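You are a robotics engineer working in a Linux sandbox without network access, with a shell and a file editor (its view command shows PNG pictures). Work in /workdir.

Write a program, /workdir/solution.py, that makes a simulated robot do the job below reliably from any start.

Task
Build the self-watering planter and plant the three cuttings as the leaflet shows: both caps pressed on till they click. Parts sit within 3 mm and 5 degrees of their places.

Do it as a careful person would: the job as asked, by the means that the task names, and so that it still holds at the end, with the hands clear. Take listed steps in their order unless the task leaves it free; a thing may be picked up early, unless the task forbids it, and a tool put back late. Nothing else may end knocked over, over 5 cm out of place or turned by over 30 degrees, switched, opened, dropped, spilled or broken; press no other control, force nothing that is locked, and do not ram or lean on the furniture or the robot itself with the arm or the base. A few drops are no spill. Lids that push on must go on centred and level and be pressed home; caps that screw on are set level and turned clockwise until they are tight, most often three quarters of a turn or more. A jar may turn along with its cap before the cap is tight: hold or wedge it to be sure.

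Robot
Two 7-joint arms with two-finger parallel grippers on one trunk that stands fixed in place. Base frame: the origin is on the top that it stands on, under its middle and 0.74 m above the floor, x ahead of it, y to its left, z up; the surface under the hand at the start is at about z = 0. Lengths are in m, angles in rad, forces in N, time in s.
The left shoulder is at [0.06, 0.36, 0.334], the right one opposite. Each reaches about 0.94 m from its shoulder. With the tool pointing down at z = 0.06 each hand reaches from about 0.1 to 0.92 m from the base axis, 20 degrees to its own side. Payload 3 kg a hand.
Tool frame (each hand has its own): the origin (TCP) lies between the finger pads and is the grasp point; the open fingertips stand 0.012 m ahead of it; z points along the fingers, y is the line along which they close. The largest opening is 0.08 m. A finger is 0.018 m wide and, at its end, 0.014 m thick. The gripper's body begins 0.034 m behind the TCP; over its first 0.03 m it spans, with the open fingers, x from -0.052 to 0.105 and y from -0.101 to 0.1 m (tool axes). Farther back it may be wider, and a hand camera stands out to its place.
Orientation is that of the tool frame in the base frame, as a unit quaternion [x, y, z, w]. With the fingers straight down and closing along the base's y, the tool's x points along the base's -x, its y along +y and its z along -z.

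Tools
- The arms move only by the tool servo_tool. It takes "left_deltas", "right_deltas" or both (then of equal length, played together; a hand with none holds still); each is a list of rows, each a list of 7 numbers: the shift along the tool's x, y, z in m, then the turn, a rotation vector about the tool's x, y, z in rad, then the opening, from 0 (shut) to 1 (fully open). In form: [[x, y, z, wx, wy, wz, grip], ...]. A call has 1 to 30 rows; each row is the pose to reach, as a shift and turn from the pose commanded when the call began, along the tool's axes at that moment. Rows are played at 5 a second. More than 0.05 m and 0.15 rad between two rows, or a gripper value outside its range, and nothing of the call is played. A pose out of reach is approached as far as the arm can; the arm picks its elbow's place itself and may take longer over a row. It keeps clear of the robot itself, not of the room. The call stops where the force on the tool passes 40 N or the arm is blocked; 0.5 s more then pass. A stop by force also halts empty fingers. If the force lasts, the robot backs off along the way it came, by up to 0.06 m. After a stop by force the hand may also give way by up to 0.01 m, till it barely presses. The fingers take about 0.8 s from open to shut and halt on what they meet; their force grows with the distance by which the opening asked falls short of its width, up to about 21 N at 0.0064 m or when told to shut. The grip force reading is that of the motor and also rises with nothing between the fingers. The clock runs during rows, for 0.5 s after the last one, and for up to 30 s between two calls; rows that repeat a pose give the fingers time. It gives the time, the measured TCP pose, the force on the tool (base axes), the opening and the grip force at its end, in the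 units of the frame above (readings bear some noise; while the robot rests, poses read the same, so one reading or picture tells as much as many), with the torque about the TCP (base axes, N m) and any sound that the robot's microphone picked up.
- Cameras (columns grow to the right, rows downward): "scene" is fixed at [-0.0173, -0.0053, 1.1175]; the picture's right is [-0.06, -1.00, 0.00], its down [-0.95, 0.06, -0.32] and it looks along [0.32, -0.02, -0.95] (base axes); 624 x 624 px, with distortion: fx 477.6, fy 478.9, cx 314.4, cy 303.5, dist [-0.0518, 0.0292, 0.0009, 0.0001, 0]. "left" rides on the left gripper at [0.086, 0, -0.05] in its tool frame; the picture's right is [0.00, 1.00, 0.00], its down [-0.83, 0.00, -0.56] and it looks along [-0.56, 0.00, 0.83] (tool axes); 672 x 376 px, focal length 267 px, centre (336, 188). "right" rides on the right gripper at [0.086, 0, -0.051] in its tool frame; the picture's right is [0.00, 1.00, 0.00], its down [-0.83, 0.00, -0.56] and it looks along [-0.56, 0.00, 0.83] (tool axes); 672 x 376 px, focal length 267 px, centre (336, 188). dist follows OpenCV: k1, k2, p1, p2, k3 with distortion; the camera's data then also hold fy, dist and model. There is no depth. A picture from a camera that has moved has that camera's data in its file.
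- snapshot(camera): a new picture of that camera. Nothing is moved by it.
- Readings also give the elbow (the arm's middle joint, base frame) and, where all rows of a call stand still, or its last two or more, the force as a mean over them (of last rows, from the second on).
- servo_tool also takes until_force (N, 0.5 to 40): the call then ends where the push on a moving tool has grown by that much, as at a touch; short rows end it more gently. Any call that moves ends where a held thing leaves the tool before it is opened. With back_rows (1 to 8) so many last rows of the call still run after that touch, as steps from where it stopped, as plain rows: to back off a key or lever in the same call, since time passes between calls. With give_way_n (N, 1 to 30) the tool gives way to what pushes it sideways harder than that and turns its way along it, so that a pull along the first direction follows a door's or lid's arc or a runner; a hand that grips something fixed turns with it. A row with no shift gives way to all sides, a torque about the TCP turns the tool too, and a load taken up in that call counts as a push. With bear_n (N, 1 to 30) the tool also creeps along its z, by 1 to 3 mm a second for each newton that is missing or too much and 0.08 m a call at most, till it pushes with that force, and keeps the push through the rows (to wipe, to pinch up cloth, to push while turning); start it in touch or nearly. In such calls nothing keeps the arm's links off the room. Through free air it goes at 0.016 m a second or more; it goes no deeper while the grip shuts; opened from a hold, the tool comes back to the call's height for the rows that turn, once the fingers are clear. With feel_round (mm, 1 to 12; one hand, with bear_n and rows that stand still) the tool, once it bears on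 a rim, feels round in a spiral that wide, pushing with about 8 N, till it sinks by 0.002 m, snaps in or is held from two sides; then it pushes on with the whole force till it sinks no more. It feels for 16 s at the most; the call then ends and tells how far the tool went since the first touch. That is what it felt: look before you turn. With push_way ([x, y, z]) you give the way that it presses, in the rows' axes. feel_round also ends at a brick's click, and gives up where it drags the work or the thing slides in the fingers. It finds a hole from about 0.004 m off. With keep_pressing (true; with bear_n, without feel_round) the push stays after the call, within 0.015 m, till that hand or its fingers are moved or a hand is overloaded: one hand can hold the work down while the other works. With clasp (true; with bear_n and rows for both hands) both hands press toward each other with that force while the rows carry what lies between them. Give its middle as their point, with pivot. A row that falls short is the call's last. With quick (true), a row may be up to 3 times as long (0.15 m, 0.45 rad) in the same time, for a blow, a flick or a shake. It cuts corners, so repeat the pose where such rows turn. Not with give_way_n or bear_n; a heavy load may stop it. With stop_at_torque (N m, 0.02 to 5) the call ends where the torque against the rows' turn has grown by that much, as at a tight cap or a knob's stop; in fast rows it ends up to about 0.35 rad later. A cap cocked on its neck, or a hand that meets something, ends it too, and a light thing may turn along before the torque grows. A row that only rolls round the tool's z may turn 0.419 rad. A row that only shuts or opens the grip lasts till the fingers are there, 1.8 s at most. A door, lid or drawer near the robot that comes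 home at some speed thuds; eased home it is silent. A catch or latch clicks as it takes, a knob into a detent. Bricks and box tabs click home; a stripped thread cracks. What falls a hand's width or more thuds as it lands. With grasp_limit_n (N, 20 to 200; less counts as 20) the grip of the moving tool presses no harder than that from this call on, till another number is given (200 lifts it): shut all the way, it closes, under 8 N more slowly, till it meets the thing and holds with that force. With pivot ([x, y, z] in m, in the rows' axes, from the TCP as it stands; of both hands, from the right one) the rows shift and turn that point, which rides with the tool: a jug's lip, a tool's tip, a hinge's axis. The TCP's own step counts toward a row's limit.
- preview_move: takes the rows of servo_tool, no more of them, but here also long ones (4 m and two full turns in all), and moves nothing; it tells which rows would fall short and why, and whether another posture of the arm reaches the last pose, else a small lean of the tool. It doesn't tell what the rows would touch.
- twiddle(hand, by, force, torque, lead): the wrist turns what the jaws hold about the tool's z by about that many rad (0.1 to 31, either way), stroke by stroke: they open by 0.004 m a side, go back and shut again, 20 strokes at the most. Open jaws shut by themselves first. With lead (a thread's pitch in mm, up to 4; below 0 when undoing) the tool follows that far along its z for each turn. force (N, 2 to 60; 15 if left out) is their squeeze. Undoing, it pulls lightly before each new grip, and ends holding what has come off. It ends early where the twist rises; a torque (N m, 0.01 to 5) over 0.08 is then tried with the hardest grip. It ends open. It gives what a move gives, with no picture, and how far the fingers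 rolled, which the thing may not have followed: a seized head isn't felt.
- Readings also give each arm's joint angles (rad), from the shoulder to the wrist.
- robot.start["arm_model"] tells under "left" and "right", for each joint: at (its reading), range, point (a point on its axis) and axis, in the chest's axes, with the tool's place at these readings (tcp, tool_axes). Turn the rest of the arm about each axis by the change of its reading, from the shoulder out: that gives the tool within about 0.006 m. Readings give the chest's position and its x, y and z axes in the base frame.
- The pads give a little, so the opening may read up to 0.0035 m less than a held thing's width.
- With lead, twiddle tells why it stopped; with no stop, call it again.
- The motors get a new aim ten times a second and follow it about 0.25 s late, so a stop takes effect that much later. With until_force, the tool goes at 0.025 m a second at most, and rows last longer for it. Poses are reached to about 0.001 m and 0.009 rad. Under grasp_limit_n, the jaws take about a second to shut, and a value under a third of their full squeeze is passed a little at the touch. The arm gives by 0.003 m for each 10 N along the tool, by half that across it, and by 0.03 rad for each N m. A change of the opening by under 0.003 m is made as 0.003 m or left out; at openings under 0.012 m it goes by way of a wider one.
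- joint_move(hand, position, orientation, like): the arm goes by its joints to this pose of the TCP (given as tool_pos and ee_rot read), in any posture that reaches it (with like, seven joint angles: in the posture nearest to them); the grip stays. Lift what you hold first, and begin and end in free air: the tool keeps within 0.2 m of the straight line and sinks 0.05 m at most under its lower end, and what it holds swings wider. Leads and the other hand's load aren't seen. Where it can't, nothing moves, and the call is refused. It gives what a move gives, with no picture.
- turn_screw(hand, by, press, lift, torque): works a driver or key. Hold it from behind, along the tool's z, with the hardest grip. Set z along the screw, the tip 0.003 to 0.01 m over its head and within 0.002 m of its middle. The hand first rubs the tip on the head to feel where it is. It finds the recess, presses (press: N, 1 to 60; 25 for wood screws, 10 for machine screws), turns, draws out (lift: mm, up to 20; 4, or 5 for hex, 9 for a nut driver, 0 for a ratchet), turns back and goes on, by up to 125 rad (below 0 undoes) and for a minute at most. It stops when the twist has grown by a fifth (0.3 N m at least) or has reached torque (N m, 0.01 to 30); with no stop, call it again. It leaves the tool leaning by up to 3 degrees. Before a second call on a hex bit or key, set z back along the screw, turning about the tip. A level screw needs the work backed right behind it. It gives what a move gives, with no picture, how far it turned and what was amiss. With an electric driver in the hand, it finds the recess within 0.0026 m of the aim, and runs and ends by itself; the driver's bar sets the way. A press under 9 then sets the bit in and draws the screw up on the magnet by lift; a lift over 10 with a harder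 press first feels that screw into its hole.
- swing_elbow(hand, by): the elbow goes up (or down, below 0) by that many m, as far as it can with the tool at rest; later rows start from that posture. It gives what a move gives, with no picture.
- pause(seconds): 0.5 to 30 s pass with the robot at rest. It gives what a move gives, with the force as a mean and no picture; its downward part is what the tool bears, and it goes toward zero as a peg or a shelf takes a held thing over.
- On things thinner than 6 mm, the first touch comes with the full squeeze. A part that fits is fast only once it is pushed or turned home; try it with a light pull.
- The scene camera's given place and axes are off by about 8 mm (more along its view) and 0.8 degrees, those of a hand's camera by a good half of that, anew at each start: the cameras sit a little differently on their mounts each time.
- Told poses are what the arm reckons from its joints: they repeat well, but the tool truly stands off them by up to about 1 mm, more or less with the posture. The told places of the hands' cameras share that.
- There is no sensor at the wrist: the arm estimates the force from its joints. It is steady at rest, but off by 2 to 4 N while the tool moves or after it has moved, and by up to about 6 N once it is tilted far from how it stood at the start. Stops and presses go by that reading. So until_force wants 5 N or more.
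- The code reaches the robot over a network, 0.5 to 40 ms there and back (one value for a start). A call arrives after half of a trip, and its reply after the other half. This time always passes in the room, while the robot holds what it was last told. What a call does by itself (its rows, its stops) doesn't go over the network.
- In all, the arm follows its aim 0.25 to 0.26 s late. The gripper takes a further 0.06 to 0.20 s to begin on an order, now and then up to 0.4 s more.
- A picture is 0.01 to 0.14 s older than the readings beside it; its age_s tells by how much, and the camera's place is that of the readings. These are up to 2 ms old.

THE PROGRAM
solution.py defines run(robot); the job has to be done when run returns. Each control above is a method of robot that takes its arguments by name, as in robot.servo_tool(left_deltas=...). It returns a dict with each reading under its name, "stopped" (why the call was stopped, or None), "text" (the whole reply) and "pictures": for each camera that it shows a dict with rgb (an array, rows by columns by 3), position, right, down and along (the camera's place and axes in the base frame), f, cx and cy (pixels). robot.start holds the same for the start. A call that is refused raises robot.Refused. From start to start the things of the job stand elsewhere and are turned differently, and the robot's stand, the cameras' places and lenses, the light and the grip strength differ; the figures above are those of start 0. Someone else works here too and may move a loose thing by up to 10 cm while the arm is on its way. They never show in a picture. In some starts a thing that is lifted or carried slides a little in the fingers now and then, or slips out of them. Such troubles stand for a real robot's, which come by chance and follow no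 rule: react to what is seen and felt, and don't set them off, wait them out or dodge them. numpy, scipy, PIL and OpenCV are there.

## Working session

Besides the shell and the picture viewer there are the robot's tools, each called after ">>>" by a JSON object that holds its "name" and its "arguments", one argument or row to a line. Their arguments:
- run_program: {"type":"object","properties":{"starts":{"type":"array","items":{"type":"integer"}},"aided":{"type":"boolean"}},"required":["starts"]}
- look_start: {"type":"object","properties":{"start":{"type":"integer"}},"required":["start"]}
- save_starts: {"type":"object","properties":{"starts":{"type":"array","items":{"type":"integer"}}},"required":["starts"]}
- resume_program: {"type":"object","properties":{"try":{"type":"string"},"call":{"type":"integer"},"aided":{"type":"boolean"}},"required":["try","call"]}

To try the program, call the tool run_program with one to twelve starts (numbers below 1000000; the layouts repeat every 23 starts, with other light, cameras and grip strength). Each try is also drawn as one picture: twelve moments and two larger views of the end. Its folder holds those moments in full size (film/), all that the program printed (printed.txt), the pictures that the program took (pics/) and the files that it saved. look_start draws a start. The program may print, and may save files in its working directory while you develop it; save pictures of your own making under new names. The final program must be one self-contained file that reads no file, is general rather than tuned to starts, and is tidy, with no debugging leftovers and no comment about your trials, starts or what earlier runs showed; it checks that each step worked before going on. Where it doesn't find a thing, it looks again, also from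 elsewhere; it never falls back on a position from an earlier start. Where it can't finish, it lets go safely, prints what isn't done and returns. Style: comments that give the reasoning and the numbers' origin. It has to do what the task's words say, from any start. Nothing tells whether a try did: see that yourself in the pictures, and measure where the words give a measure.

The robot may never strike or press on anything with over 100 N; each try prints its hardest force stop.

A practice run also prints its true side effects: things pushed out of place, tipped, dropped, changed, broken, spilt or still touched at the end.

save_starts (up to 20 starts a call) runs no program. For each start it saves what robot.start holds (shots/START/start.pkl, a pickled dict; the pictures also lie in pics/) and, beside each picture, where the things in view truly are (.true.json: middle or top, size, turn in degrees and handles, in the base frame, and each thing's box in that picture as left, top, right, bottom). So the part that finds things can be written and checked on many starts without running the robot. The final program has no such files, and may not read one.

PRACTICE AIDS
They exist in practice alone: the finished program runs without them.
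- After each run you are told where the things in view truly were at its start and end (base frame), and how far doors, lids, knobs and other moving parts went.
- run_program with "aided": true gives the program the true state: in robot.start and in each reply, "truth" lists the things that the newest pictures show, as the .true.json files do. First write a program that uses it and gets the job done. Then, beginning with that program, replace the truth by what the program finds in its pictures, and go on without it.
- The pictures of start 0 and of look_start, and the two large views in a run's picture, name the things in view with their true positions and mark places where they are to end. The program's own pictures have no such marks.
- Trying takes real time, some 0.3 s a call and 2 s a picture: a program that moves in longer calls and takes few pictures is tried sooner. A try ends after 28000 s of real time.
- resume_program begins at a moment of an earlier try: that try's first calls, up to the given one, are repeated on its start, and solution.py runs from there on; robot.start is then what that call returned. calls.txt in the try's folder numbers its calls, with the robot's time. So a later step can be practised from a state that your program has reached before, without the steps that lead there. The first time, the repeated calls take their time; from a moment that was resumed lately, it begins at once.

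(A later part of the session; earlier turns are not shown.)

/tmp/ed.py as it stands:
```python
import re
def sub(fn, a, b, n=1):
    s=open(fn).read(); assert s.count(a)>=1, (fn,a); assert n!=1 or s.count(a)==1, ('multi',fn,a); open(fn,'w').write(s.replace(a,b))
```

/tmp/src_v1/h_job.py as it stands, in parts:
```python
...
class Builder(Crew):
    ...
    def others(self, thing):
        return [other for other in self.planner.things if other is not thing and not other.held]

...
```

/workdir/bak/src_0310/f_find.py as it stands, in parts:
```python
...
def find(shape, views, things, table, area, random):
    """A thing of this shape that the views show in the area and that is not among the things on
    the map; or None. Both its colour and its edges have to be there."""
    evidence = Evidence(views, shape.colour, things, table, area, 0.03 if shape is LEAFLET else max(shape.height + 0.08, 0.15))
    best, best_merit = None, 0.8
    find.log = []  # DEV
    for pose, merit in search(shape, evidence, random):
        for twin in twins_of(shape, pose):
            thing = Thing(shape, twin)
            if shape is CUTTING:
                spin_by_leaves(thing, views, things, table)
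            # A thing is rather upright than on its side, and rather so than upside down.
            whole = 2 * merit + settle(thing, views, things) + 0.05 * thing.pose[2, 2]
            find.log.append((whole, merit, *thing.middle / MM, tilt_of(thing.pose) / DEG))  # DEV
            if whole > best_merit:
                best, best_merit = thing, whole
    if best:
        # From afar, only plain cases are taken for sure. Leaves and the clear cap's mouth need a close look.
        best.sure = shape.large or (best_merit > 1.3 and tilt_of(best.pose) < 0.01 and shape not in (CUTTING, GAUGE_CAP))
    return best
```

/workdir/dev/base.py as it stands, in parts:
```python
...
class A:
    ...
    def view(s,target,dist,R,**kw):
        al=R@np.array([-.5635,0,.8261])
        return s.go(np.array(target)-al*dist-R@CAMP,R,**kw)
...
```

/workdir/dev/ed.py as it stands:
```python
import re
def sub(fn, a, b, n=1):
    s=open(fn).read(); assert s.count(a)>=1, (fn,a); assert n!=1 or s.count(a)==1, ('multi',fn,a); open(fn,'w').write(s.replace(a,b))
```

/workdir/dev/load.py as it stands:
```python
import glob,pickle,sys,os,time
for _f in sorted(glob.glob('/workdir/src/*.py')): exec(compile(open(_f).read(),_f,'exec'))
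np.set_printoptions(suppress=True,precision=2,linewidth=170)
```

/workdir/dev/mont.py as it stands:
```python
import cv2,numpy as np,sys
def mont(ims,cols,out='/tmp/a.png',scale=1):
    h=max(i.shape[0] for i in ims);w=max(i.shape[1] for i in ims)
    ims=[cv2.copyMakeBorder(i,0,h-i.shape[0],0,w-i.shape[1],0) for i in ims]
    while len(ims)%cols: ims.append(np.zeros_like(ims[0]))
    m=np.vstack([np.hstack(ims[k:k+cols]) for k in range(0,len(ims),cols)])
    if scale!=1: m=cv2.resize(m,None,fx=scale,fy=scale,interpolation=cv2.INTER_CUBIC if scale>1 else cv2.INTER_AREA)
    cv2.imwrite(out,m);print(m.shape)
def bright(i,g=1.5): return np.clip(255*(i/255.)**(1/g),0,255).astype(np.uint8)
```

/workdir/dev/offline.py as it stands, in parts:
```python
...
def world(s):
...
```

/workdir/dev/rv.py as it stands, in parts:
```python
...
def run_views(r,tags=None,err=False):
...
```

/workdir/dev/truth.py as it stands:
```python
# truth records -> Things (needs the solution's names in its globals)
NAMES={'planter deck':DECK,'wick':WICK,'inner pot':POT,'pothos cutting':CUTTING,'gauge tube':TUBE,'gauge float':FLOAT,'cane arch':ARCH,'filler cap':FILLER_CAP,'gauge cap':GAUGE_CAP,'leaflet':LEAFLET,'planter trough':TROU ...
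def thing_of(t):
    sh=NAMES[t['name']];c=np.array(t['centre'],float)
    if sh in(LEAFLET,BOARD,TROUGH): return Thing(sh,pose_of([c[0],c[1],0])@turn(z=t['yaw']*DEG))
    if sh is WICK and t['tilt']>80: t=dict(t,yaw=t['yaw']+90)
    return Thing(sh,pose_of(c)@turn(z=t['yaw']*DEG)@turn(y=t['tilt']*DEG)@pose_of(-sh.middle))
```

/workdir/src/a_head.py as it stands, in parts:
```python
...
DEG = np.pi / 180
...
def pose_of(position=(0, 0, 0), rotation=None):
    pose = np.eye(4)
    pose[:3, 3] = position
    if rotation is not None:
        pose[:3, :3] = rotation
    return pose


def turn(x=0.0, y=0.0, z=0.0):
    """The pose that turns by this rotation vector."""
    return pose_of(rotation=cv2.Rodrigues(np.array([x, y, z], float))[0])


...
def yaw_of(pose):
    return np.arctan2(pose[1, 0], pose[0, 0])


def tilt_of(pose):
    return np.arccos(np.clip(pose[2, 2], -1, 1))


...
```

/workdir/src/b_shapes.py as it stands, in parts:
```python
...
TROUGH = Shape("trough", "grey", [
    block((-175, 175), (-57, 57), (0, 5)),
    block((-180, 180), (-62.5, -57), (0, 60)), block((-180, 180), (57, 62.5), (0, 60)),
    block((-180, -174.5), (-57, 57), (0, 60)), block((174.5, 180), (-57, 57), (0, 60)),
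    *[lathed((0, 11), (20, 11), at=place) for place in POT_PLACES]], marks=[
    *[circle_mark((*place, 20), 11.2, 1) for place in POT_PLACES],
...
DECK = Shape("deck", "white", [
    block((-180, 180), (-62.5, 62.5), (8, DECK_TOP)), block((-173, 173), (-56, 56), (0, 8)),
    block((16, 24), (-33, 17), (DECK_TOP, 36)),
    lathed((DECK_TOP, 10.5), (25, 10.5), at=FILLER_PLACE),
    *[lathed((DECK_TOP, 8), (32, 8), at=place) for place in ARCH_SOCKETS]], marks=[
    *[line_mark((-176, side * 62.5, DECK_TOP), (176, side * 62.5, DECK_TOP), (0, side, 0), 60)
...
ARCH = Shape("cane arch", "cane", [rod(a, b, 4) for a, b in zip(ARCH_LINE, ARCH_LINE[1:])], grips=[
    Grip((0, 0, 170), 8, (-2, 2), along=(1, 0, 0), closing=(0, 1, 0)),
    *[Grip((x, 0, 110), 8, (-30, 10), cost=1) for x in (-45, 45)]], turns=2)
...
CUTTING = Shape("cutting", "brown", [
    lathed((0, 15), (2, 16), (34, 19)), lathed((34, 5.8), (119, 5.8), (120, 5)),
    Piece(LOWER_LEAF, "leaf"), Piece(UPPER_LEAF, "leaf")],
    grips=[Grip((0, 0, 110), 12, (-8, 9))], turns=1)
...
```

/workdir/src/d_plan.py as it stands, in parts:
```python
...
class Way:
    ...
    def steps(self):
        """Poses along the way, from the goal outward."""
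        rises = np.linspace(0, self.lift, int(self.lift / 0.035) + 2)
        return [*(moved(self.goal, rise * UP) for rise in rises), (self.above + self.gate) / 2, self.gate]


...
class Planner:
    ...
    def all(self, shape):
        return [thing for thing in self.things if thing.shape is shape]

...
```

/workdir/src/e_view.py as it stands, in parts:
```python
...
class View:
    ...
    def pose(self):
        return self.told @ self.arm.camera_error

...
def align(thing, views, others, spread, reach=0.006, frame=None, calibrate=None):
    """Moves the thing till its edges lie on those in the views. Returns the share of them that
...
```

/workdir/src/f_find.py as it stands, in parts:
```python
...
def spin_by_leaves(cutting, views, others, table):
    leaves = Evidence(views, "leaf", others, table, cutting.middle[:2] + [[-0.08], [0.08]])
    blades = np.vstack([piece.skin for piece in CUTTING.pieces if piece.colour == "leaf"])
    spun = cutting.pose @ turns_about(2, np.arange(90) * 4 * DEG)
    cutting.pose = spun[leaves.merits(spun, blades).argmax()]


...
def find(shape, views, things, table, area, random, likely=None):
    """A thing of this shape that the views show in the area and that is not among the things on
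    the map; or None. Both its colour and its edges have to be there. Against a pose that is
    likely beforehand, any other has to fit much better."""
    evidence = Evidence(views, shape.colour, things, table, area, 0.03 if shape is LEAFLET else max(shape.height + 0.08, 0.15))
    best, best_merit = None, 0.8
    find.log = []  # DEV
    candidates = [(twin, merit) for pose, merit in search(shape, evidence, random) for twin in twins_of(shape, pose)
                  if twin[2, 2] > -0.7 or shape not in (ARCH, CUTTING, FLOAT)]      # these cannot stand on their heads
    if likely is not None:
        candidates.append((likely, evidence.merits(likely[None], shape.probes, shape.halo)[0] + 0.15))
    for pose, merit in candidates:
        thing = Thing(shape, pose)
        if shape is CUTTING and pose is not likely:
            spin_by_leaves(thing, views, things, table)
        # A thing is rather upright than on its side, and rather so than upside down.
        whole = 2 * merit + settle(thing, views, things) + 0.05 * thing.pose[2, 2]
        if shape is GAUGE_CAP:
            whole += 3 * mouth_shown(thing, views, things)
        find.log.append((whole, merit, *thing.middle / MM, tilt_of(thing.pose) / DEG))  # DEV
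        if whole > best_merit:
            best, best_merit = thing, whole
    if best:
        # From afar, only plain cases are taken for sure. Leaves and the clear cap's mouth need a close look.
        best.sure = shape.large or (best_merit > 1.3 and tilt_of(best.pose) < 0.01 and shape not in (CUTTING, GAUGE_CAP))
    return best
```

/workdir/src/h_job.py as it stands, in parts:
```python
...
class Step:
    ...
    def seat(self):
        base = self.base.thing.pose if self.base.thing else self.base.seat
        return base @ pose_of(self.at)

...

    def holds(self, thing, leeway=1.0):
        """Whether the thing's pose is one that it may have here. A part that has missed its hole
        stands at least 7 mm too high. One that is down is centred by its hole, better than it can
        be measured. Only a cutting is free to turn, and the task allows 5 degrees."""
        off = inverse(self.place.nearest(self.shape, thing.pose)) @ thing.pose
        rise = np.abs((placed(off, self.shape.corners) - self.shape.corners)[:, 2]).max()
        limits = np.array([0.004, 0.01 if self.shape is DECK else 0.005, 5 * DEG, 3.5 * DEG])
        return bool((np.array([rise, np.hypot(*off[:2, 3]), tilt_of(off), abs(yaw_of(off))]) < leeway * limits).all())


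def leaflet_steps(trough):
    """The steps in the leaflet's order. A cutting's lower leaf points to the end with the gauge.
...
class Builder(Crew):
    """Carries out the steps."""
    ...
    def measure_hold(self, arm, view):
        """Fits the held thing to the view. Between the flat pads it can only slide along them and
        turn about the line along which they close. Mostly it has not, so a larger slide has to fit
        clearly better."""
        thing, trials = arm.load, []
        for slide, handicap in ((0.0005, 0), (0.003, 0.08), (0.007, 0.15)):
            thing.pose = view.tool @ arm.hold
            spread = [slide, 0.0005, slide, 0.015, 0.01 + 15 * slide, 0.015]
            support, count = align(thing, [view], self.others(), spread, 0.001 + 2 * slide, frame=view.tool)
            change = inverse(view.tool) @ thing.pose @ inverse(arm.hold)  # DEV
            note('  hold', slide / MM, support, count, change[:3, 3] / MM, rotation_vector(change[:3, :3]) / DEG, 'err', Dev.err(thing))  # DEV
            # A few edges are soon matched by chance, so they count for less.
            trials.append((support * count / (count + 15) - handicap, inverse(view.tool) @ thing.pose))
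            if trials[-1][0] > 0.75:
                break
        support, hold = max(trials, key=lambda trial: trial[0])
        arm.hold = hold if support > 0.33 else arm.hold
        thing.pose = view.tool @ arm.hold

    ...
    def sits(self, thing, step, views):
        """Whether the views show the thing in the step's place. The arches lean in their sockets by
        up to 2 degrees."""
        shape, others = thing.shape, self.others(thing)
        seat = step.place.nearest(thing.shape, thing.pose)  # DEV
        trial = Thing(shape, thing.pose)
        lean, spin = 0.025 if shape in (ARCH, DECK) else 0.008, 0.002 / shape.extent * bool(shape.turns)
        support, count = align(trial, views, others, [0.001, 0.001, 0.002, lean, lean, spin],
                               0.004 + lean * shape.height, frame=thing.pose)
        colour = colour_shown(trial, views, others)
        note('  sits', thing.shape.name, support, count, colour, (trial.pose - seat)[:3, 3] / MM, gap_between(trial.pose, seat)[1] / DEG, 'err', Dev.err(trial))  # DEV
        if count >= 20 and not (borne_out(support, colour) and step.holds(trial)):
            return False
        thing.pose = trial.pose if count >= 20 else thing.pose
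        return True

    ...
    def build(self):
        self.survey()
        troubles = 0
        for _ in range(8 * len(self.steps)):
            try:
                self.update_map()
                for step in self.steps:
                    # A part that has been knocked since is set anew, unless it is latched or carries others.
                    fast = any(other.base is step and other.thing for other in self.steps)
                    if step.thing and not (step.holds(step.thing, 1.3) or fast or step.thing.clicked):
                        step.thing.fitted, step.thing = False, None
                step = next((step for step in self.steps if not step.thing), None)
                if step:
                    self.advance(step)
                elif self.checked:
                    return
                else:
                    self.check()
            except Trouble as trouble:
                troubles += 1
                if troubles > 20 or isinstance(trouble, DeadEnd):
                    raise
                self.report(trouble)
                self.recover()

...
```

```bash
cd /workdir && cat > /tmp/x.py <<'EOF'
from ed import sub
f='src/h_job.py'
sub(f,'''    def holds(self, thing, leeway=1.0):''','''    def holds(self, thing):''')
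sub(f,'''        limits = np.array([0.004, 0.01 if self.shape is DECK else 0.005, 5 * DEG, 3.5 * DEG])
        return bool((np.array([rise, np.hypot(*off[:2, 3]), tilt_of(off), abs(yaw_of(off))]) < leeway * limits).all())
''','''        return bool(rise < 0.004 and np.hypot(*off[:2, 3]) < (0.01 if self.shape is DECK else 0.005)
                    and tilt_of(off) < 5 * DEG and abs(yaw_of(off)) < 3.5 * DEG)
''')
sub(f,'step.holds(step.thing, 1.3)','step.holds(step.thing)',2)
sub(f,'''        """Fits the held thing to the view. Between the flat pads it can only slide along them and
        turn about the line along which they close. Mostly it has not, so a larger slide has to fit
        clearly better."""
        thing, trials = arm.load, []
''','''        """Fits the held thing to the view. Between the flat pads it can only slide along them, turn
        about the line along which they close and, where it is round, roll. Mostly it has not, so a
        larger slide has to fit clearly better."""
        thing, trials = arm.load, []
        _, _, along, point = (arm.hold @ arm.grip.frame)[:3].T
        frame = view.tool @ pose_of(point) @ turn(y=np.arctan2(along[0], along[2]))
''')
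sub(f,'''            spread = [slide, 0.0005, slide, 0.015, 0.01 + 15 * slide, 0.015]
            support, count = align(thing, [view], self.others(), spread, 0.001 + 2 * slide, frame=view.tool)
''','''            roll = 0.015 + 12 * slide * (thing.shape is not DECK)
            spread = [slide, 0.0005, slide, 0.015, 0.01 + 15 * slide, roll]
            support, count = align(thing, [view], self.others(), spread, 0.001 + 2 * slide, frame=frame)
''')
sub(f,'''        lean, spin = 0.025 if shape in (ARCH, DECK) else 0.008, 0.002 / shape.extent * bool(shape.turns)
''','''        if shape is CUTTING and len(views) > 1:
            spin_by_leaves(trial, views, others, self.planner.table)
        lean = 0.025 if shape in (ARCH, DECK) else 0.008
        spin = 0.08 if shape is CUTTING else 0.002 / shape.extent * bool(shape.turns)
''')
f='src/f_find.py'
sub(f,'if shape is CUTTING and pose is not likely:','if shape is CUTTING:')
EOF
./py /tmp/x.py && ./build dev/r_run.py && cat dev/rv.py dev/hooks.py dev/r_run.py dev/lg
```

```text
2358 solution.py
# load the views of a run
from load import *
from mont import *
from oldviews import draw,ortho
exec(open('/workdir/dev/truth.py').read())
SH={s.name:s for s in NAMES.values()}
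class FA:
    def __init__(s,side): s.side=side;s.gains=np.ones(3,np.float32);s.camera_error=np.eye(4);s.width=.08;s.pose=np.eye(4);s.hold=np.eye(4);s.mount=pose_of([.0863,.0003,-.0506],np.array([[0,1,0],[-.8261,0,-.5635],[-.5635,0,.8261]]).T)
def rundir(r): return glob.glob(f"/workdir/runs/{int(r):03d}_*" if isinstance(r,int) else f"/workdir/runs/{r[0]:03d}_start{r[1]}")[0]
def run_views(r,tags=None,err=False):
    D=rundir(r);d=pickle.load(open(D+'/dev.pkl','rb'));A={s:FA(s) for s in('left','right')};V=[]
    F=sorted((f for f in glob.glob(D+'/pics/*.png') if not os.path.basename(f).startswith('000') and 'scene' not in f),key=lambda f:int(os.path.basename(f).split('_')[0]))[-len(d['views']):]
    for e,f in zip(d['views'],F):
        if tags and not any(t in e['tag'] for t in tags): continue
        a=A[e['side']];a.width=e['width'];a.hold=e['hold'];a.mount=e.get('mount',a.mount)
        if err: a.camera_error=e['err']
        if 'gains' in e: a.gains=e['gains']
        pic=dict(e['pic'],rgb=cv2.imread(f)[...,::-1].copy())
        v=View(a,pic,e['balls'],e['held'] and Thing(SH[e['held']],np.eye(4)));v.e=e;v.tag=e['tag'];v.n=e['n'];V.append(v)
        v.things=[]
        for n,p,f,h in e['things']: t=Thing(SH[n],p);t.fitted=f;t.held=h;v.things.append(t)
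    return V,A,[thing_of(t) for t in d['truth']]


# ---- dev hooks
import pickle, time, traceback
np.set_printoptions(suppress=True, precision=1, linewidth=170)
class Dev:
    truth = []; views = []; lines = []; robot = None; tag = ''; last = None; t = 0
def note(*a):
    Dev.lines.append(f'[{Dev.t:.0f}s #{Dev.robot.n}] ' + ' '.join(f'{x:.2f}' if isinstance(x, float) else str(x) for x in a))
def absorb(reply):
    for t in reply.get('truth') or []:
        if t['name'] in NAMES:
            n = thing_of(t); n.rec = t
            Dev.truth = [o for o in Dev.truth if not (o.shape is n.shape and np.linalg.norm(o.middle - n.middle) < .012)] + [n]
class Spy:
    def __init__(s, r): s.r = r; s.start = r.start; s.Refused = r.Refused; s.n = 0; Dev.robot = s; absorb(r.start)
    def __getattr__(s, name):
        def call(**k):
            s.n += 1
            if s.n > Dev.most_calls: raise RuntimeError('dev cap on calls')
            try: o = getattr(s.r, name)(**k)
            except s.r.Refused as e:
                note('REFUSED', name, str(e)[:160]); raise
            Dev.t = o.get('time_s', Dev.t)
            if name == 'snapshot': Dev.last = o; absorb(o)
            if o.get('stopped') and 'until_force' not in k: note('STOP', name, o['stopped'][:140])
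            if name != 'preview_move' and 'out of reach' in o['text']: note('SHORT', o['text'][o['text'].index('out of reach') - 60:][:200].replace('\n', ' '))
            if 'heard' in o['text']: note('SOUND', name, o['text'][o['text'].index('heard'):][:80].replace('\n', ' '))
            Dev.calls.append((s.n, name, {a: b for a, b in k.items() if 'deltas' not in a}, [o.get(x + y) for x in ('left', 'right') for y in ('_joint angles', '_force', '_tool_pos')]))
            return o
        return call
_view_init = View.__init__
def _spy_view(self, arm, picture, balls, held=None):
    _view_init(self, arm, picture, balls, held)
    self.n = Dev.robot.n; self.truth = Dev.last.get('truth')
    Dev.views.append(dict(n=self.n, side=arm.side, pic={k: v for k, v in picture.items() if k != 'rgb'}, pose=arm.pose.copy(), width=arm.width, balls=balls.astype(np.float32), truth=self.truth, tag=Dev.tag,
                          held=held and held.shape.name, hold=arm.hold.copy(), mount=arm.mount.copy(), err=arm.camera_error.copy(), gains=arm.gains.copy(), things=[(t.shape.name, t.pose.copy(), t.fitted, t.held) for t in getattr(Dev, 'things', lambda: [])() if not t.lost]))
View.__init__ = _spy_view
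def dump():
    pickle.dump(dict(calls=Dev.calls, views=Dev.views, noways=Dev.noways, truth=[t.rec for t in Dev.truth]), open('dev.pkl', 'wb'))
    open('log.txt', 'w').write('\n'.join(Dev.lines) + '\n')
def _near(thing):
    c = [thing_of(t) for t in (Dev.last.get('truth') or []) if NAMES.get(t['name']) is thing.shape]; r = [t for t in (Dev.last.get('truth') or []) if NAMES.get(t['name']) is thing.shape]
    if not c: return None, None
    k = int(np.argmin([np.linalg.norm(t.middle - thing.middle) for t in c])); return c[k], r[k]
def _err(thing):
    t, r = _near(thing)
    return None if t is None else f"{(thing.middle - t.middle) / MM} tilt {tilt_of(thing.pose) / DEG:.1f}/{r['tilt']}" + (f" yaw {yaw_of(thing.pose) / DEG:.1f}/{r['yaw']}" if thing.shape.turns else '')
def _rec(thing):
    t, r = _near(thing)
    return r and (r['centre'], r['foot_top_z'], r['tilt'], r['yaw'])
Dev.err = _err; Dev.rec = _rec
Dev.pit = lambda w: f"p{np.degrees(np.arctan2(np.hypot(*w.goal[:2, 2]) * np.sign(w.goal[2, 0]), -w.goal[2, 2])):.0f}y{np.degrees(np.arctan2(-w.goal[0, 1], w.goal[1, 1])):.0f}"
Dev.top = lambda: ' '.join('%.2f/%.2f@%d,%d,%d/%d' % l for l in sorted(find.log, reverse=True)[:2])
def _noway(c, arm, joints):
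    note('NOWAY', arm.side, arm.joints, joints); Dev.noways.append(dict(side=arm.side, goal=joints, joints=[a.joints for a in c.arms], width=arm.width, fence=c.planner.fence, hold=arm.hold, things=[(t.shape.name, t.pose.copy(), t.held) for t in c.things]))
Dev.noway = _noway; Dev.noways = []
import resource
Dev.mem = lambda: resource.getrusage(resource.RUSAGE_SELF).ru_maxrss // 1024
Dev.most_calls = 1700; Dev.troubles = 0
def _trouble():
    Dev.troubles += 1
    if Dev.troubles > 7: raise RuntimeError('dev cap on troubles')
Dev.trouble = _trouble
Dev.calls = []
_run = run
def run(robot):
    t0 = time.process_time()
    try: _run(Spy(robot))
    except Exception: note(traceback.format_exc()); print(Dev.lines[-1][-900:])
    note('cpu', time.process_time() - t0, 'MB', Dev.mem()); dump()
#!/bin/bash
# dev/lg run start 'sed range' [width] [extra grep -v]
grep -v "  hold\|  measure\|  width\|view cost\|arrived\|  posture\|  TRUE\|${5:-zzzz}" /workdir/runs/$1_start$2/log.txt | cut -c1-${4:-170} | sed -n "${3:-p}"
```

```bash
cd /workdir && cat > /tmp/p5.py <<'EOF'
from offline import *
from rv import run_views
import load
G=Builder.sits.__globals__
class D: tag=''
def note(*a): print('    ',*[f'{x:.2f}' if isinstance(x,float) else x for x in a])
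G['note']=note
class Dev: err=staticmethod(lambda t:f'yaw {yaw_of(t.pose)/DEG:.1f}')
G['Dev']=Dev
np.set_printoptions(suppress=True,precision=1)
for s in (7,2,22,18):
    V,A,T=run_views((19,s),['check','left cutting','cutting'],err=True)
    B=Builder.__new__(Builder);B.planner=world(s)
    C=[v for v in V if v.tag=='check'][:4]
    B.things=C[-1].things
    tr=[t for t in B.things if t.shape is TROUGH][0];steps=leaflet_steps(tr)
    print('start',s)
    def truth(v,th):
        c=[t for t in v.e['truth'] if t['name']=='cutting'];return min(c,key=lambda t:np.linalg.norm(thing_of(t).middle-th.middle))['yaw']
    for st in steps[-3:]:
        th=min((t for t in B.things if t.shape is CUTTING),key=lambda t:np.linalg.norm(t.pose[:3,3]-st.seat[:3,3]))
        print('  check true',truth(C[0],th),B.sits(th,st,C))
    for v in V:
        if v.tag=='left cutting':
            B.things=v.things;th=min((t for t in B.things if t.shape is CUTTING),key=lambda t:np.linalg.norm((t.pose[:3,3]-v.tool[:3,3])[:2]))
            st=min(steps[-3:],key=lambda st:np.linalg.norm(th.pose[:3,3]-st.seat[:3,3]))
            print('  left true',truth(v,th),B.sits(th,st,[v]))
EOF
export OMP_NUM_THREADS=1; ./py /tmp/p5.py
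```

```text
start 7Traceback (most recent call last):
  File "/tmp/p5.py", line 22, in <module>
    print('  check true',truth(C[0],th),B.sits(th,st,C))
                         ~~~~~^^^^^^^^^
  File "/tmp/p5.py", line 19, in truth
    c=[t for t in v.e['truth'] if t['name']=='cutting'];return min(c,key=lambda t:np.linalg.norm(thing_of(t).middle-th.middle))['yaw']
                                                               ~~~^^^^^^^^^^^^^^^^^^^^^^^^^^^^^^^^^^^^^^^^^^^^^^^^^^^^^^^^^^^^^
ValueError: min() iterable argument is empty
```

```bash
cd /workdir && cat > /tmp/x.py <<'EOF'
from ed import sub
sub('/tmp/p5.py',"""        c=[t for t in v.e['truth'] if t['name']=='cutting'];return min(c,key=lambda t:np.linalg.norm(thing_of(t).middle-th.middle))['yaw']""",
"""        c=[t for w in V if w.n<=v.n for t in w.e['truth'] if t['name']=='cutting' and np.linalg.norm(thing_of(t).middle-th.middle)<.01];return c and c[-1]['yaw']""")
EOF
./py /tmp/x.py; export OMP_NUM_THREADS=1; ./py /tmp/p5.py
```

```text
start 7
       sits cutting 0.90 119 0.25042117 [0.  0.2 1. ] 0.55 err yaw -89.3
  check true [] True
       sits cutting 0.88 155 0.43653518 [0.2 0.7 0.5] 6.39 err yaw -83.9
  check true [] False
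       sits cutting 0.81 132 0.4614217 [-2.   0.5 -0. ] 1.32 err yaw -88.6
  check true [] True
       sits cutting 0.89 132 0.41008434 [ 342.  -319.   -44.8] 4.78 err yaw -94.6
  left true [] False
       sits cutting 0.97 199 0.29773927 [-0.4 -0.2  0.8] 0.83 err yaw -89.0
  left true [] True
       sits cutting 0.65 20 0.6029043 [-0.3 -0.2  0.2] 3.90 err yaw -85.9
  left true [] False
       sits cutting 0.92 71 0.5878813 [-2.4  0.5  1.7] 1.14 err yaw -88.7
  left true [] True
start 2
       sits cutting 0.91 291 0.52272356 [1.3 1.1 0.2] 13.89 err yaw -103.8
  check true [] False
       sits cutting 0.81 306 0.5778549 [-0.3  0.1 -0. ] 10.92 err yaw -79.0
  check true [] False
       sits cutting 0.77 278 0.42332777 [-1.2 -1.1 -0.2] 1.10 err yaw -90.9
  check true [] True
       sits cutting 0.91 113 0.63191164 [ 0.1 -0.9  1.5] 2.57 err yaw -87.4
  left true [] True
       sits cutting 0.68 25 0.7815304 [-0.3 -0.6  0.1] 0.58 err yaw -89.3
  left true [] True
       sits cutting 0.95 74 0.31125695 [-1.6 -1.1  0.4] 0.94 err yaw -90.8
  left true [] True
start 22
       sits cutting 0.86 202 0.37916347 [ 0.4  0.5 -0.4] 0.70 err yaw -89.6
  check true [] True
       sits cutting 0.82 171 0.43756416 [-0.5  0.1  0.2] 0.34 err yaw -90.2
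  check true [] True
       sits cutting 0.85 149 0.2521359 [0.5 0.4 0.2] 2.11 err yaw -91.8
  check true [] True
       sits cutting 0.89 80 0.38698053 [-0.   1.  -1.2] 0.62 err yaw -89.4
  left true [] True
       sits cutting 0.97 204 0.5400753 [-0.8  0.  -0.6] 0.48 err yaw -90.4
  left true [] True
       sits cutting 0.92 78 0.46867925 [ 284.9 -267.5  -43.1] 91.68 err yaw 1.7
  left true [] False
       sits cutting 0.94 93 0.24608739 [ 0.7  0.9 -0.1] 1.43 err yaw -91.4
  left true [] True
start 18
       sits cutting 0.90 392 0.4435707 [-1.   1.5  1.1] 0.51 err yaw -89.6
  check true [] True
       sits cutting 0.88 382 0.5559288 [-1.3  0.8  0.9] 0.81 err yaw -89.2
  check true [] True
       sits cutting 0.90 438 0.6146497 [-0.1  1.   0.7] 0.87 err yaw -89.1
  check true [] True
       sits cutting 0.77 78 0.48778334 [-1.4  1.8  1.2] 0.48 err yaw -89.9
  left true [] True
       sits cutting 0.96 100 0.64561 [-1.5  0.1  0.5] 0.39 err yaw -89.6
  left true [] True
       sits cutting 0.94 96 0.6159123 [-0.2  1.4  0.7] 1.08 err yaw -88.9
  left true [] True
```

>>> {"name": "run_program", "arguments": {
  "starts": [9,15,17,0,3,4,5,6],
  "aided": true
}}

```text
start 9: the program ran to its end; ended at 1753 s after 1033 calls; force stops 0; side effects: none; picture: runs/021_start9/film.png
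truly, at the start (base frame, m): planter deck middle [0.267, 0.208, 0.018], turned 5.0 degrees; wick middle [0.074, -0.091, 0.018], turned -134.0 degrees; inner pot middle [0.429, 0.045, 0.02], turned 109.0 degrees; pothos cutting middle [0.449, -0.445, 0.06], turned 91.0 degrees; wick middle [0.455, -0.544, 0.018], turned 55.0 degrees; inner pot middle [0.434, -0.054, 0.02], turned -18.0 degrees; wick middle [0.101, -0.242, 0.018], turned 147.0 degrees; inner pot middle [0.38, -0.207, 0.02], turned 85.0 degrees; pothos cutting middle [0.323, -0.624, 0.06], turned -57.0 degrees; gauge float middle [0.185, -0.49, 0.058], turned -90.0 degrees; cane arch middle [0.365, -0.382, 0.092], turned -90.0 degrees; cane arch middle [0.365, -0.507, 0.092], turned -90.0 degrees; filler cap middle [0.201, 0.336, 0.01], turned 166.0 degrees; gauge cap middle [0.282, 0.336, 0.015], turned 128.0 degrees; leaflet middle [0.599, -0.188, 0.133], turned -89.0 degrees; parts board middle [0.28, -0.445, 0.015], turned -90.0 degrees
truly, at the end (base frame, m): planter deck middle [0.244, -0.101, 0.071], turned -90.0 degrees; inner pot middle [0.237, 0.014, 0.06], turned 25.0 degrees; pothos cutting middle [0.236, -0.079, 0.104], turned -91.0 degrees; inner pot middle [0.237, -0.166, 0.06], turned -83.0 degrees; pothos cutting middle [0.236, 0.013, 0.104], turned -90.0 degrees; inner pot middle [0.236, -0.075, 0.06], turned -152.0 degrees; pothos cutting middle [0.236, -0.168, 0.104], turned -90.0 degrees; gauge tube middle [0.216, -0.241, 0.056], turned -40.0 degrees; gauge float middle [0.216, -0.242, 0.065], turned 3.0 degrees; cane arch middle [0.291, 0.004, 0.152], turned -90.0 degrees; cane arch middle [0.292, -0.136, 0.153], turned 90.0 degrees; filler cap middle [0.272, -0.241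, 0.077], turned -159.0 degrees; gauge cap middle [0.216, -0.241, 0.114], turned 64.0 degrees
Trouble: no grip is to be had on the wick.
Trouble: no grip is to be had on the wick.
Trouble: no grip is to be had on the wick.
Trouble: no grip is to be had on the wick.
Trouble: no grip is to be had on the wick.
The planter is built and planted.

start 15: the program ran to its end; ended at 1510 s after 934 calls; force stops 0; side effects: none; picture: runs/021_start15/film.png
truly, at the start (base frame, m): planter deck middle [0.483, 0.095, 0.018], turned -172.0 degrees; inner pot middle [0.453, -0.043, 0.02], turned 106.0 degrees; pothos cutting middle [0.23, -0.74, 0.06], turned -142.0 degrees; wick middle [0.441, -0.369, 0.018], turned 106.0 degrees; inner pot middle [0.242, 0.039, 0.02], turned 30.0 degrees; pothos cutting middle [0.122, -0.644, 0.06], turned 59.0 degrees; wick middle [0.172, -0.424, 0.018], turned 84.0 degrees; inner pot middle [0.472, -0.299, 0.02], turned 166.0 degrees; pothos cutting middle [0.501, -0.728, 0.06], turned 10.0 degrees; gauge tube middle [0.129, -0.508, 0.048], turned 40.0 degrees; gauge float middle [0.256, -0.586, 0.058], turned -86.0 degrees; cane arch middle [0.429, -0.467, 0.092], turned -86.0 degrees; cane arch middle [0.437, -0.591, 0.092], turned -86.0 degrees; filler cap middle [0.244, 0.326, 0.01], turned 179.0 degrees; gauge cap middle [0.134, 0.124, 0.015], turned 111.0 degrees; parts board middle [0.348, -0.535, 0.015], turned -86.0 degrees
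truly, at the end (base frame, m): planter deck middle [0.296, -0.2, 0.071], turned -90.0 degrees; inner pot middle [0.287, -0.175, 0.06], turned 37.0 degrees; pothos cutting middle [0.287, -0.266, 0.104], turned -89.0 degrees; inner pot middle [0.288, -0.085, 0.06], turned 134.0 degrees; pothos cutting middle [0.288, -0.086, 0.104], turned -89.0 degrees; inner pot middle [0.288, -0.265, 0.06], turned 16.0 degrees; pothos cutting middle [0.288, -0.177, 0.104], turned -90.0 degrees; gauge tube middle [0.268, -0.34, 0.056], turned 41.0 degrees; gauge float middle [0.268, -0.34, 0.065], turned 44.0 degrees; cane arch middle [0.342, -0.096, 0.152], turned -90.0 degrees; cane arch middle [0.339, -0.235, 0.153], turned -90.0 degrees; filler cap middle [0.324, -0.34, 0.077], turned 136.0 degrees; gauge cap middle [0.268, -0.34, 0.114], turned -89.0 degrees
Trouble: something is not where it was.
Trouble: the left arm finds no free way.
Trouble: the left arm finds no free way.
The planter is built and planted.

start 17: the program ran to its end; ended at 1315 s after 875 calls; force stops 0; side effects: none; picture: runs/021_start17/film.png
truly, at the start (base frame, m): planter deck middle [0.478, 0.175, 0.018], turned 4.0 degrees; wick middle [0.495, -0.199, 0.018], turned -27.0 degrees; inner pot middle [0.138, 0.0, 0.02], turned -128.0 degrees; pothos cutting middle [0.537, -0.5, 0.06], turned 146.0 degrees; wick middle [0.528, -0.172, 0.018], turned 89.0 degrees; inner pot middle [0.42, -0.162, 0.02], turned -7.0 degrees; pothos cutting middle [0.327, -0.635, 0.06], turned 171.0 degrees; inner pot middle [0.11, -0.16, 0.02], turned -131.0 degrees; pothos cutting middle [0.485, -0.327, 0.06], turned 29.0 degrees; gauge float middle [0.235, -0.49, 0.058], turned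 -90.0 degrees; cane arch middle [0.415, -0.382, 0.092], turned -90.0 degrees; cane arch middle [0.415, -0.507, 0.092], turned -90.0 degrees; filler cap middle [0.409, 0.291, 0.01], turned 36.0 degrees; gauge cap middle [0.136, 0.168, 0.015], turned 60.0 degrees; leaflet middle [0.661, -0.176, 0.133], turned -89.0 degrees; parts board middle [0.33, -0.445, 0.015], turned -90.0 degrees
truly, at the end (base frame, m): planter deck middle [0.295, -0.1, 0.071], turned -90.0 degrees; inner pot middle [0.286, 0.014, 0.06], turned -131.0 degrees; pothos cutting middle [0.286, -0.078, 0.104], turned -90.0 degrees; inner pot middle [0.287, -0.076, 0.06], turned -100.0 degrees; pothos cutting middle [0.286, -0.167, 0.104], turned -89.0 degrees; inner pot middle [0.287, -0.166, 0.06], turned 136.0 degrees; pothos cutting middle [0.285, 0.012, 0.104], turned -89.0 degrees; gauge tube middle [0.268, -0.24, 0.056], turned 0.0 degrees; gauge float middle [0.268, -0.24, 0.065], turned -68.0 degrees; cane arch middle [0.341, 0.005, 0.152], turned 90.0 degrees; cane arch middle [0.344, -0.135, 0.153], turned -90.0 degrees; filler cap middle [0.323, -0.24, 0.077], turned -53.0 degrees; gauge cap middle [0.268, -0.24, 0.114], turned -95.0 degrees
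Trouble: something is not where it was.
The planter is built and planted.

start 0: the program ran to its end; ended at 1132 s after 748 calls; force stops 0; side effects: none; picture: runs/021_start0/film.png
truly, at the start (base frame, m): planter deck middle [0.385, 0.39, 0.018], turned 0.0 degrees; wick middle [0.535, -0.271, 0.018], turned -102.0 degrees; inner pot middle [0.413, 0.265, 0.02], turned 162.0 degrees; pothos cutting middle [0.297, -0.449, 0.06], turned -25.0 degrees; wick middle [0.136, 0.099, 0.018], turned 10.0 degrees; inner pot middle [0.461, 0.163, 0.02], turned -11.0 degrees; pothos cutting middle [0.11, -0.223, 0.06], turned 83.0 degrees; wick middle [0.504, -0.218, 0.018], turned -107.0 degrees; inner pot middle [0.426, -0.023, 0.02], turned 39.0 degrees; pothos cutting middle [0.581, -0.32, 0.06], turned -90.0 degrees; gauge tube middle [0.5, -0.167, 0.048], turned 111.0 degrees; gauge float middle [0.235, -0.29, 0.058], turned -90.0 degrees; cane arch middle [0.415, -0.183, 0.092], turned -90.0 degrees; cane arch middle [0.415, -0.308, 0.092], turned -90.0 degrees; filler cap middle [0.102, 0.176, 0.01], turned -109.0 degrees; gauge cap middle [0.397, 0.52, 0.015], turned 97.0 degrees
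truly, at the end (base frame, m): planter deck middle [0.295, 0.099, 0.071], turned -90.0 degrees; inner pot middle [0.288, 0.214, 0.06], turned 167.0 degrees; pothos cutting middle [0.289, 0.032, 0.104], turned -90.0 degrees; inner pot middle [0.288, 0.125, 0.06], turned -50.0 degrees; pothos cutting middle [0.288, 0.213, 0.104], turned -88.0 degrees; wick middle [0.287, 0.034, 0.026], turned -74.0 degrees; inner pot middle [0.288, 0.033, 0.06], turned 104.0 degrees; pothos cutting middle [0.288, 0.122, 0.104], turned -90.0 degrees; gauge tube middle [0.267, -0.041, 0.056], turned 175.0 degrees; gauge float middle [0.267, -0.041, 0.065], turned -53.0 degrees; cane arch middle [0.341, 0.204, 0.152], turned -90.0 degrees; cane arch middle [0.341, 0.065, 0.152], turned -90.0 degrees; filler cap middle [0.324, -0.04, 0.077], turned -64.0 degrees; gauge cap middle [0.267, -0.041, 0.114], turned -68.0 degrees
The planter is built and planted.

start 3: the program ran to its end; ended at 1178 s after 745 calls; force stops 0; side effects: none; picture: runs/021_start3/film.png
truly, at the start (base frame, m): planter deck middle [0.37, 0.185, 0.018], turned -2.0 degrees; wick middle [0.459, -0.273, 0.018], turned 166.0 degrees; inner pot middle [0.167, 0.059, 0.02], turned -14.0 degrees; wick middle [0.432, -0.141, 0.018], turned 103.0 degrees; inner pot middle [0.443, -0.043, 0.02], turned 143.0 degrees; pothos cutting middle [0.445, -0.642, 0.06], turned 14.0 degrees; wick middle [0.157, -0.269, 0.018], turned -14.0 degrees; inner pot middle [0.113, -0.129, 0.02], turned -88.0 degrees; pothos cutting middle [0.509, -0.451, 0.06], turned -9.0 degrees; gauge tube middle [0.201, -0.135, 0.048], turned -95.0 degrees; cane arch middle [0.415, -0.382, 0.092], turned -90.0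 degrees; cane arch middle [0.415, -0.507, 0.092], turned -90.0 degrees; filler cap middle [0.282, 0.373, 0.01], turned 20.0 degrees; gauge cap middle [0.507, 0.305, 0.015], turned -46.0 degrees; leaflet middle [0.639, -0.195, 0.133], turned -92.0 degrees; parts board middle [0.33, -0.445, 0.015], turned -90.0 degrees
truly, at the end (base frame, m): planter deck middle [0.294, -0.101, 0.071], turned -90.0 degrees; inner pot middle [0.286, 0.014, 0.06], turned 176.0 degrees; pothos cutting middle [0.286, -0.075, 0.104], turned -89.0 degrees; inner pot middle [0.287, -0.075, 0.06], turned -114.0 degrees; pothos cutting middle [0.285, -0.166, 0.104], turned -89.0 degrees; wick middle [0.287, -0.165, 0.026], turned -19.0 degrees; inner pot middle [0.287, -0.165, 0.06], turned 58.0 degrees; pothos cutting middle [0.284, 0.012, 0.104], turned -90.0 degrees; gauge tube middle [0.266, -0.241, 0.056], turned -48.0 degrees; gauge float middle [0.266, -0.24, 0.065], turned -94.0 degrees; cane arch middle [0.34, 0.004, 0.152], turned -90.0 degrees; cane arch middle [0.34, -0.136, 0.152], turned 90.0 degrees; filler cap middle [0.322, -0.241, 0.077], turned 121.0 degrees; gauge cap middle [0.266, -0.241, 0.114], turned 4.0 degrees
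Trouble: the left arm finds no free way.
The planter is built and planted.

start 4: the program ran to its end; ended at 1239 s after 776 calls; force stops 0; side effects: none; picture: runs/021_start4/film.png
truly, at the start (base frame, m): planter deck middle [0.33, 0.459, 0.018], turned -178.0 degrees; wick middle [0.518, -0.034, 0.018], turned 6.0 degrees; inner pot middle [0.427, 0.172, 0.02], turned -59.0 degrees; pothos cutting middle [0.529, -0.255, 0.06], turned -166.0 degrees; wick middle [0.506, -0.09, 0.018], turned -116.0 degrees; inner pot middle [0.412, 0.322, 0.02], turned -114.0 degrees; pothos cutting middle [0.117, 0.09, 0.06], turned 156.0 degrees; wick middle [0.112, -0.235, 0.018], turned 138.0 degrees; inner pot middle [0.441, -0.002, 0.02], turned 10.0 degrees; pothos cutting middle [0.48, -0.334, 0.06], turned 173.0 degrees; gauge tube middle [0.119, -0.109, 0.048], turned -178.0 degrees; gauge float middle [0.235, -0.29, 0.058], turned -90.0 degrees; cane arch middle [0.415, -0.183, 0.092], turned -90.0 degrees; cane arch middle [0.415, -0.308, 0.092], turned -90.0 degrees; filler cap middle [0.096, 0.238, 0.01], turned 150.0 degrees; gauge cap middle [0.358, 0.584, 0.015], turned 128.0 degrees
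truly, at the end (base frame, m): planter deck middle [0.294, 0.102, 0.071], turned -90.0 degrees; inner pot middle [0.286, 0.216, 0.06], turned -39.0 degrees; pothos cutting middle [0.285, 0.213, 0.104], turned -89.0 degrees; inner pot middle [0.285, 0.036, 0.06], turned -170.0 degrees; pothos cutting middle [0.284, 0.033, 0.104], turned -90.0 degrees; inner pot middle [0.286, 0.126, 0.06], turned 88.0 degrees; pothos cutting middle [0.284, 0.123, 0.104], turned -90.0 degrees; gauge tube middle [0.265, -0.039, 0.056], turned -4.0 degrees; gauge float middle [0.265, -0.039, 0.065], turned 120.0 degrees; cane arch middle [0.341, 0.206, 0.152], turned -90.0 degrees; cane arch middle [0.337, 0.066, 0.153], turned -90.0 degrees; filler cap middle [0.322, -0.039, 0.077], turned 53.0 degrees; gauge cap middle [0.265, -0.039, 0.114], turned 11.0 degrees
The planter is built and planted.

start 5: the program ran to its end; ended at 1237 s after 830 calls; force stops 0; side effects: none; picture: runs/021_start5/film.png
truly, at the start (base frame, m): planter deck middle [0.395, 0.382, 0.018], turned -1.0 degrees; wick middle [0.395, 0.017, 0.018], turned 106.0 degrees; pothos cutting middle [0.497, -0.102, 0.06], turned -60.0 degrees; wick middle [0.181, 0.147, 0.018], turned -123.0 degrees; inner pot middle [0.115, 0.176, 0.02], turned -54.0 degrees; pothos cutting middle [0.358, -0.42, 0.06], turned -168.0 degrees; wick middle [0.094, -0.215, 0.018], turned -93.0 degrees; inner pot middle [0.486, -0.004, 0.02], turned 147.0 degrees; pothos cutting middle [0.526, -0.319, 0.06], turned -129.0 degrees; gauge tube middle [0.275, -0.382, 0.048], turned -100.0 degrees; gauge float middle [0.235, -0.29, 0.058], turned -90.0 degrees; cane arch middle [0.415, -0.182, 0.092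], turned -90.0 degrees; cane arch middle [0.415, -0.307, 0.092], turned -90.0 degrees; gauge cap middle [0.435, 0.175, 0.015], turned -147.0 degrees; leaflet middle [0.663, 0.049, 0.133], turned -90.0 degrees; parts board middle [0.33, -0.245, 0.015], turned -90.0 degrees
truly, at the end (base frame, m): planter deck middle [0.295, 0.101, 0.071], turned -90.0 degrees; inner pot middle [0.287, 0.036, 0.06], turned -39.0 degrees; pothos cutting middle [0.285, 0.215, 0.104], turned -91.0 degrees; inner pot middle [0.287, 0.217, 0.06], turned 21.0 degrees; pothos cutting middle [0.284, 0.035, 0.104], turned -90.0 degrees; inner pot middle [0.288, 0.125, 0.06], turned -176.0 degrees; pothos cutting middle [0.286, 0.124, 0.104], turned -90.0 degrees; gauge tube middle [0.266, -0.039, 0.056], turned -144.0 degrees; gauge float middle [0.267, -0.04, 0.065], turned -136.0 degrees; cane arch middle [0.341, 0.205, 0.152], turned -90.0 degrees; cane arch middle [0.341, 0.066, 0.152], turned -90.0 degrees; filler cap middle [0.323, -0.039, 0.077], turned -95.0 degrees; gauge cap middle [0.266, -0.039, 0.114], turned 147.0 degrees
The planter is built and planted.

start 6: the program ran to its end; ended at 1246 s after 794 calls; force stops 0; side effects: none; picture: runs/021_start6/film.png
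truly, at the start (base frame, m): planter deck middle [0.322, 0.405, 0.018], turned -1.0 degrees; wick middle [0.462, -0.002, 0.018], turned -134.0 degrees; inner pot middle [0.167, 0.227, 0.02], turned 21.0 degrees; pothos cutting middle [0.171, 0.056, 0.06], turned 156.0 degrees; wick middle [0.127, -0.231, 0.018], turned -133.0 degrees; inner pot middle [0.435, 0.065, 0.02], turned 71.0 degrees; pothos cutting middle [0.18, -0.081, 0.06], turned -84.0 degrees; wick middle [0.227, -0.393, 0.018], turned 75.0 degrees; inner pot middle [0.419, 0.208, 0.02], turned 44.0 degrees; pothos cutting middle [0.548, -0.354, 0.06], turned 30.0 degrees; gauge tube middle [0.173, -0.411, 0.048], turned 65.0 degrees; gauge float middle [0.235, -0.29, 0.058], turned -90.0 degrees; cane arch middle [0.415, -0.182, 0.092], turned -90.0 degrees; cane arch middle [0.415, -0.307, 0.092], turned -90.0 degrees; gauge cap middle [0.325, 0.618, 0.015], turned -125.0 degrees; leaflet middle [0.634, 0.02, 0.133], turned -97.0 degrees
truly, at the end (base frame, m): planter deck middle [0.296, 0.1, 0.071], turned -90.0 degrees; inner pot middle [0.289, 0.215, 0.06], turned 25.0 degrees; pothos cutting middle [0.289, 0.214, 0.104], turned -89.0 degrees; inner pot middle [0.289, 0.036, 0.06], turned 106.0 degrees; pothos cutting middle [0.288, 0.125, 0.104], turned -90.0 degrees; wick middle [0.287, 0.035, 0.026], turned 32.0 degrees; inner pot middle [0.288, 0.125, 0.06], turned 124.0 degrees; pothos cutting middle [0.289, 0.035, 0.104], turned -90.0 degrees; gauge tube middle [0.268, -0.04, 0.056], turned 32.0 degrees; gauge float middle [0.268, -0.04, 0.065], turned 32.0 degrees; cane arch middle [0.342, 0.205, 0.152], turned -90.0 degrees; cane arch middle [0.342, 0.065, 0.152], turned -90.0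 degrees; filler cap middle [0.324, -0.039, 0.078], turned -71.0 degrees; gauge cap middle [0.268, -0.04, 0.114], turned -59.0 degrees
Trouble: a part slipped out of the right hand.
The planter is built and planted.
```

```bash
cd /workdir; dev/lg 021 9 '1,200p' 170 "find \|  fed\|  sits" | grep -n -B3 -A3 "TROUBLE" | head -70; for s in 15 3 17; do echo == $s; dev/lg 021 $s p 190 "find \|  fed\|  sits" | grep -B4 -A2 "TROUBLE"; done
```

```text
6-[268s #188] inspect gauge cap 7 [282. 336.  15.] 1.76/0.44@281,336,15/89 1.41/0.44@283,334,15/88 [-0.3  0.1  0.3] tilt 89.0/90
7-[268s #188] PLAN wick left [ 73.7 -91.2  18. ] g 0 p25y-11 p25y-56 1.42 True
8-[342s #233] PLAN wick right [ 454.  -545.1   18. ] g 0 p16y-63 p16y-20 0.30 True
9:[396s #264] TROUBLE no grip is to be had on the wick
10-[396s #264] NOWAY right [ 0.8 -0.2  0.   2.8  0.4  0.7  0.9] [2.3 0.  0.  2.9 0.2 0.9 0.1]
11-[396s #264]   view failed the right arm finds no free way
12-[396s #264]   no view [  63.3 -314.9  126.7]
13-[447s #281] inspect wick 4 [ 101. -242.   18.] 2.32/0.68@100,-242,18/0 2.28/0.68@101,-242,18/179 [-0.  -0.5  0. ] tilt 0.0/0
14:[447s #281] TROUBLE no grip is to be had on the wick
15-[479s #288]   no view [  22.5 -264.6  126.7]
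16-[495s #299] inspect wick 4 [ 101. -243.   18.] 2.23/0.68@101,-242,18/0 2.18/0.65@101,-242,18/0 [ 0.2 -0.5  0. ] tilt 0.0/0
17:[495s #299] TROUBLE no grip is to be had on the wick
18-[526s #304]   no view [  53.9 -309.   126.7]
19-[548s #319] inspect wick 4 [ 101. -243.   18.] 2.21/0.69@101,-242,18/0 2.14/0.69@101,-242,18/179 [ 0.4 -0.7  0. ] tilt 0.0/0
20:[548s #319] TROUBLE no grip is to be had on the wick
21-[636s #366] inspect wick 5 [ 101. -242.   18.] 2.24/0.68@101,-242,18/0 2.17/0.65@101,-242,18/0 [ 0.2 -0.4  0. ] tilt 0.0/0
22:[636s #366] TROUBLE no grip is to be had on the wick
23-[680s #376] REFUSED joint_move it found no way there; nothing moved
24-[681s #377] SHORT 114, 0.253] right_elbow: [0.103, -0.3561, 0.658] right hand out of reach, approached as far as the arm can: row 5 (row 5: the arm would meet the robot's
25-[681s #377]   view failed the right hand was stopped: out of reach
== 15
[648s #415] PLAN pot left [243.   39.8  20. ] g 0 p0y-61 p0y-4 0.16 True
[690s #444] PLAN pot left [455.9 -41.6  20. ] g 0 p1y-27 p1y-80 0.33 True
[730s #472] PLAN pot left [ 475.  -298.2   20. ] g 0 p2y-20 p2y122 0.23 True
[746s #480]   MISSED pot [ 472.8 -298.8   20. ] [-34.2  80.2   0. ] tilt 0.0/0
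[746s #480] TROUBLE something is not where it was
[778s #504] PLAN pot right [ 507.4 -378.    20. ] g 0 p12y-16 p12y61 1.48 [316. 117.   0.]
[846s #534] PLAN pot left [317.1 116.4  20. ] g 0 p3y-126 p3y-54 0.24 True
[894s #564] PLAN gauge tube right [ 131.7 -507.    47.5] g 1 p48y-52 p48y-53 1.76 True
[951s #594] PLAN gauge float right [ 258.4 -587.    55.8] g 0 p40y-133 p40y-2 1.68 True
[1002s #623] PLAN gauge cap right [135.3 125.1  15.1] g 0 p-4y-70 p86y-91 1.67 True
[1070s #666] NOWAY left [ 1.  -0.5  0.   1.5  0.   2.1 -0. ] [ 0.9  0.8  0.5  1.4 -0.1  1.1 -1.6]
[1070s #666] TROUBLE the left arm finds no free way
[1077s #667] NOWAY left [ 1.  -0.5  0.   1.5  0.   2.1 -0. ] [ 0.7  1.1  1.   1.  -0.7  1.6  1. ]
[1077s #667] TROUBLE the left arm finds no free way
[1101s #678]   touch [ 0.3 -2.5 -0.5] [-1.  -1.4  1.6]
[1104s #679] SOUND servo_tool heard: snap stopped in row 11 (left hand): the force on the tool changed by as m
== 3
[547s #350] SOUND servo_tool heard: snap
[547s #350]   pressed 35 [-0.4 -1.1  0.2] [-5.3 11.2 29.3] True
[551s #353] PLAN pot right [166.4  60.5  20. ] g 0 p-1y-161 p-1y151 0.61 True
[551s #353] NOWAY left [ 1.1  0.5  0.1  1.8 -0.1  0.8 -1.2] [ 1.1 -0.5  0.   1.5 -0.   2.1  0. ]
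[551s #353] TROUBLE the left arm finds no free way
[551s #353] PLAN pot right [166.4  60.5  20. ] g 0 p10y-21 p10y168 0.31 True
[619s #394] PLAN pot left [443.6 -43.1  20. ] g 0 p5y-180 p5y-77 0.39 True
== 17
[668s #448] SOUND servo_tool heard: snap stopped in row 9 (left hand): the force on the tool changed by as mu
[668s #448]   pressed 15 [ 1.  -0.1 -0.9] [ 0.3  0.9 -1.9] True
[671s #450] PLAN pot right [137.6  -0.2  20. ] g 0 p5y141 p5y-25 0.88 True
[688s #460]   MISSED pot [138.2  -1.5  20. ] [22.2 52.5  0. ] tilt 0.0/0
[688s #460] TROUBLE something is not where it was
[716s #482] PLAN pot left [115.7 -54.4  20. ] g 0 p19y9 p19y4 0.69 True
[753s #508] PLAN pot right [ 420.3 -162.5   20. ] g 0 p9y-170 p9y96 0.51 True
```

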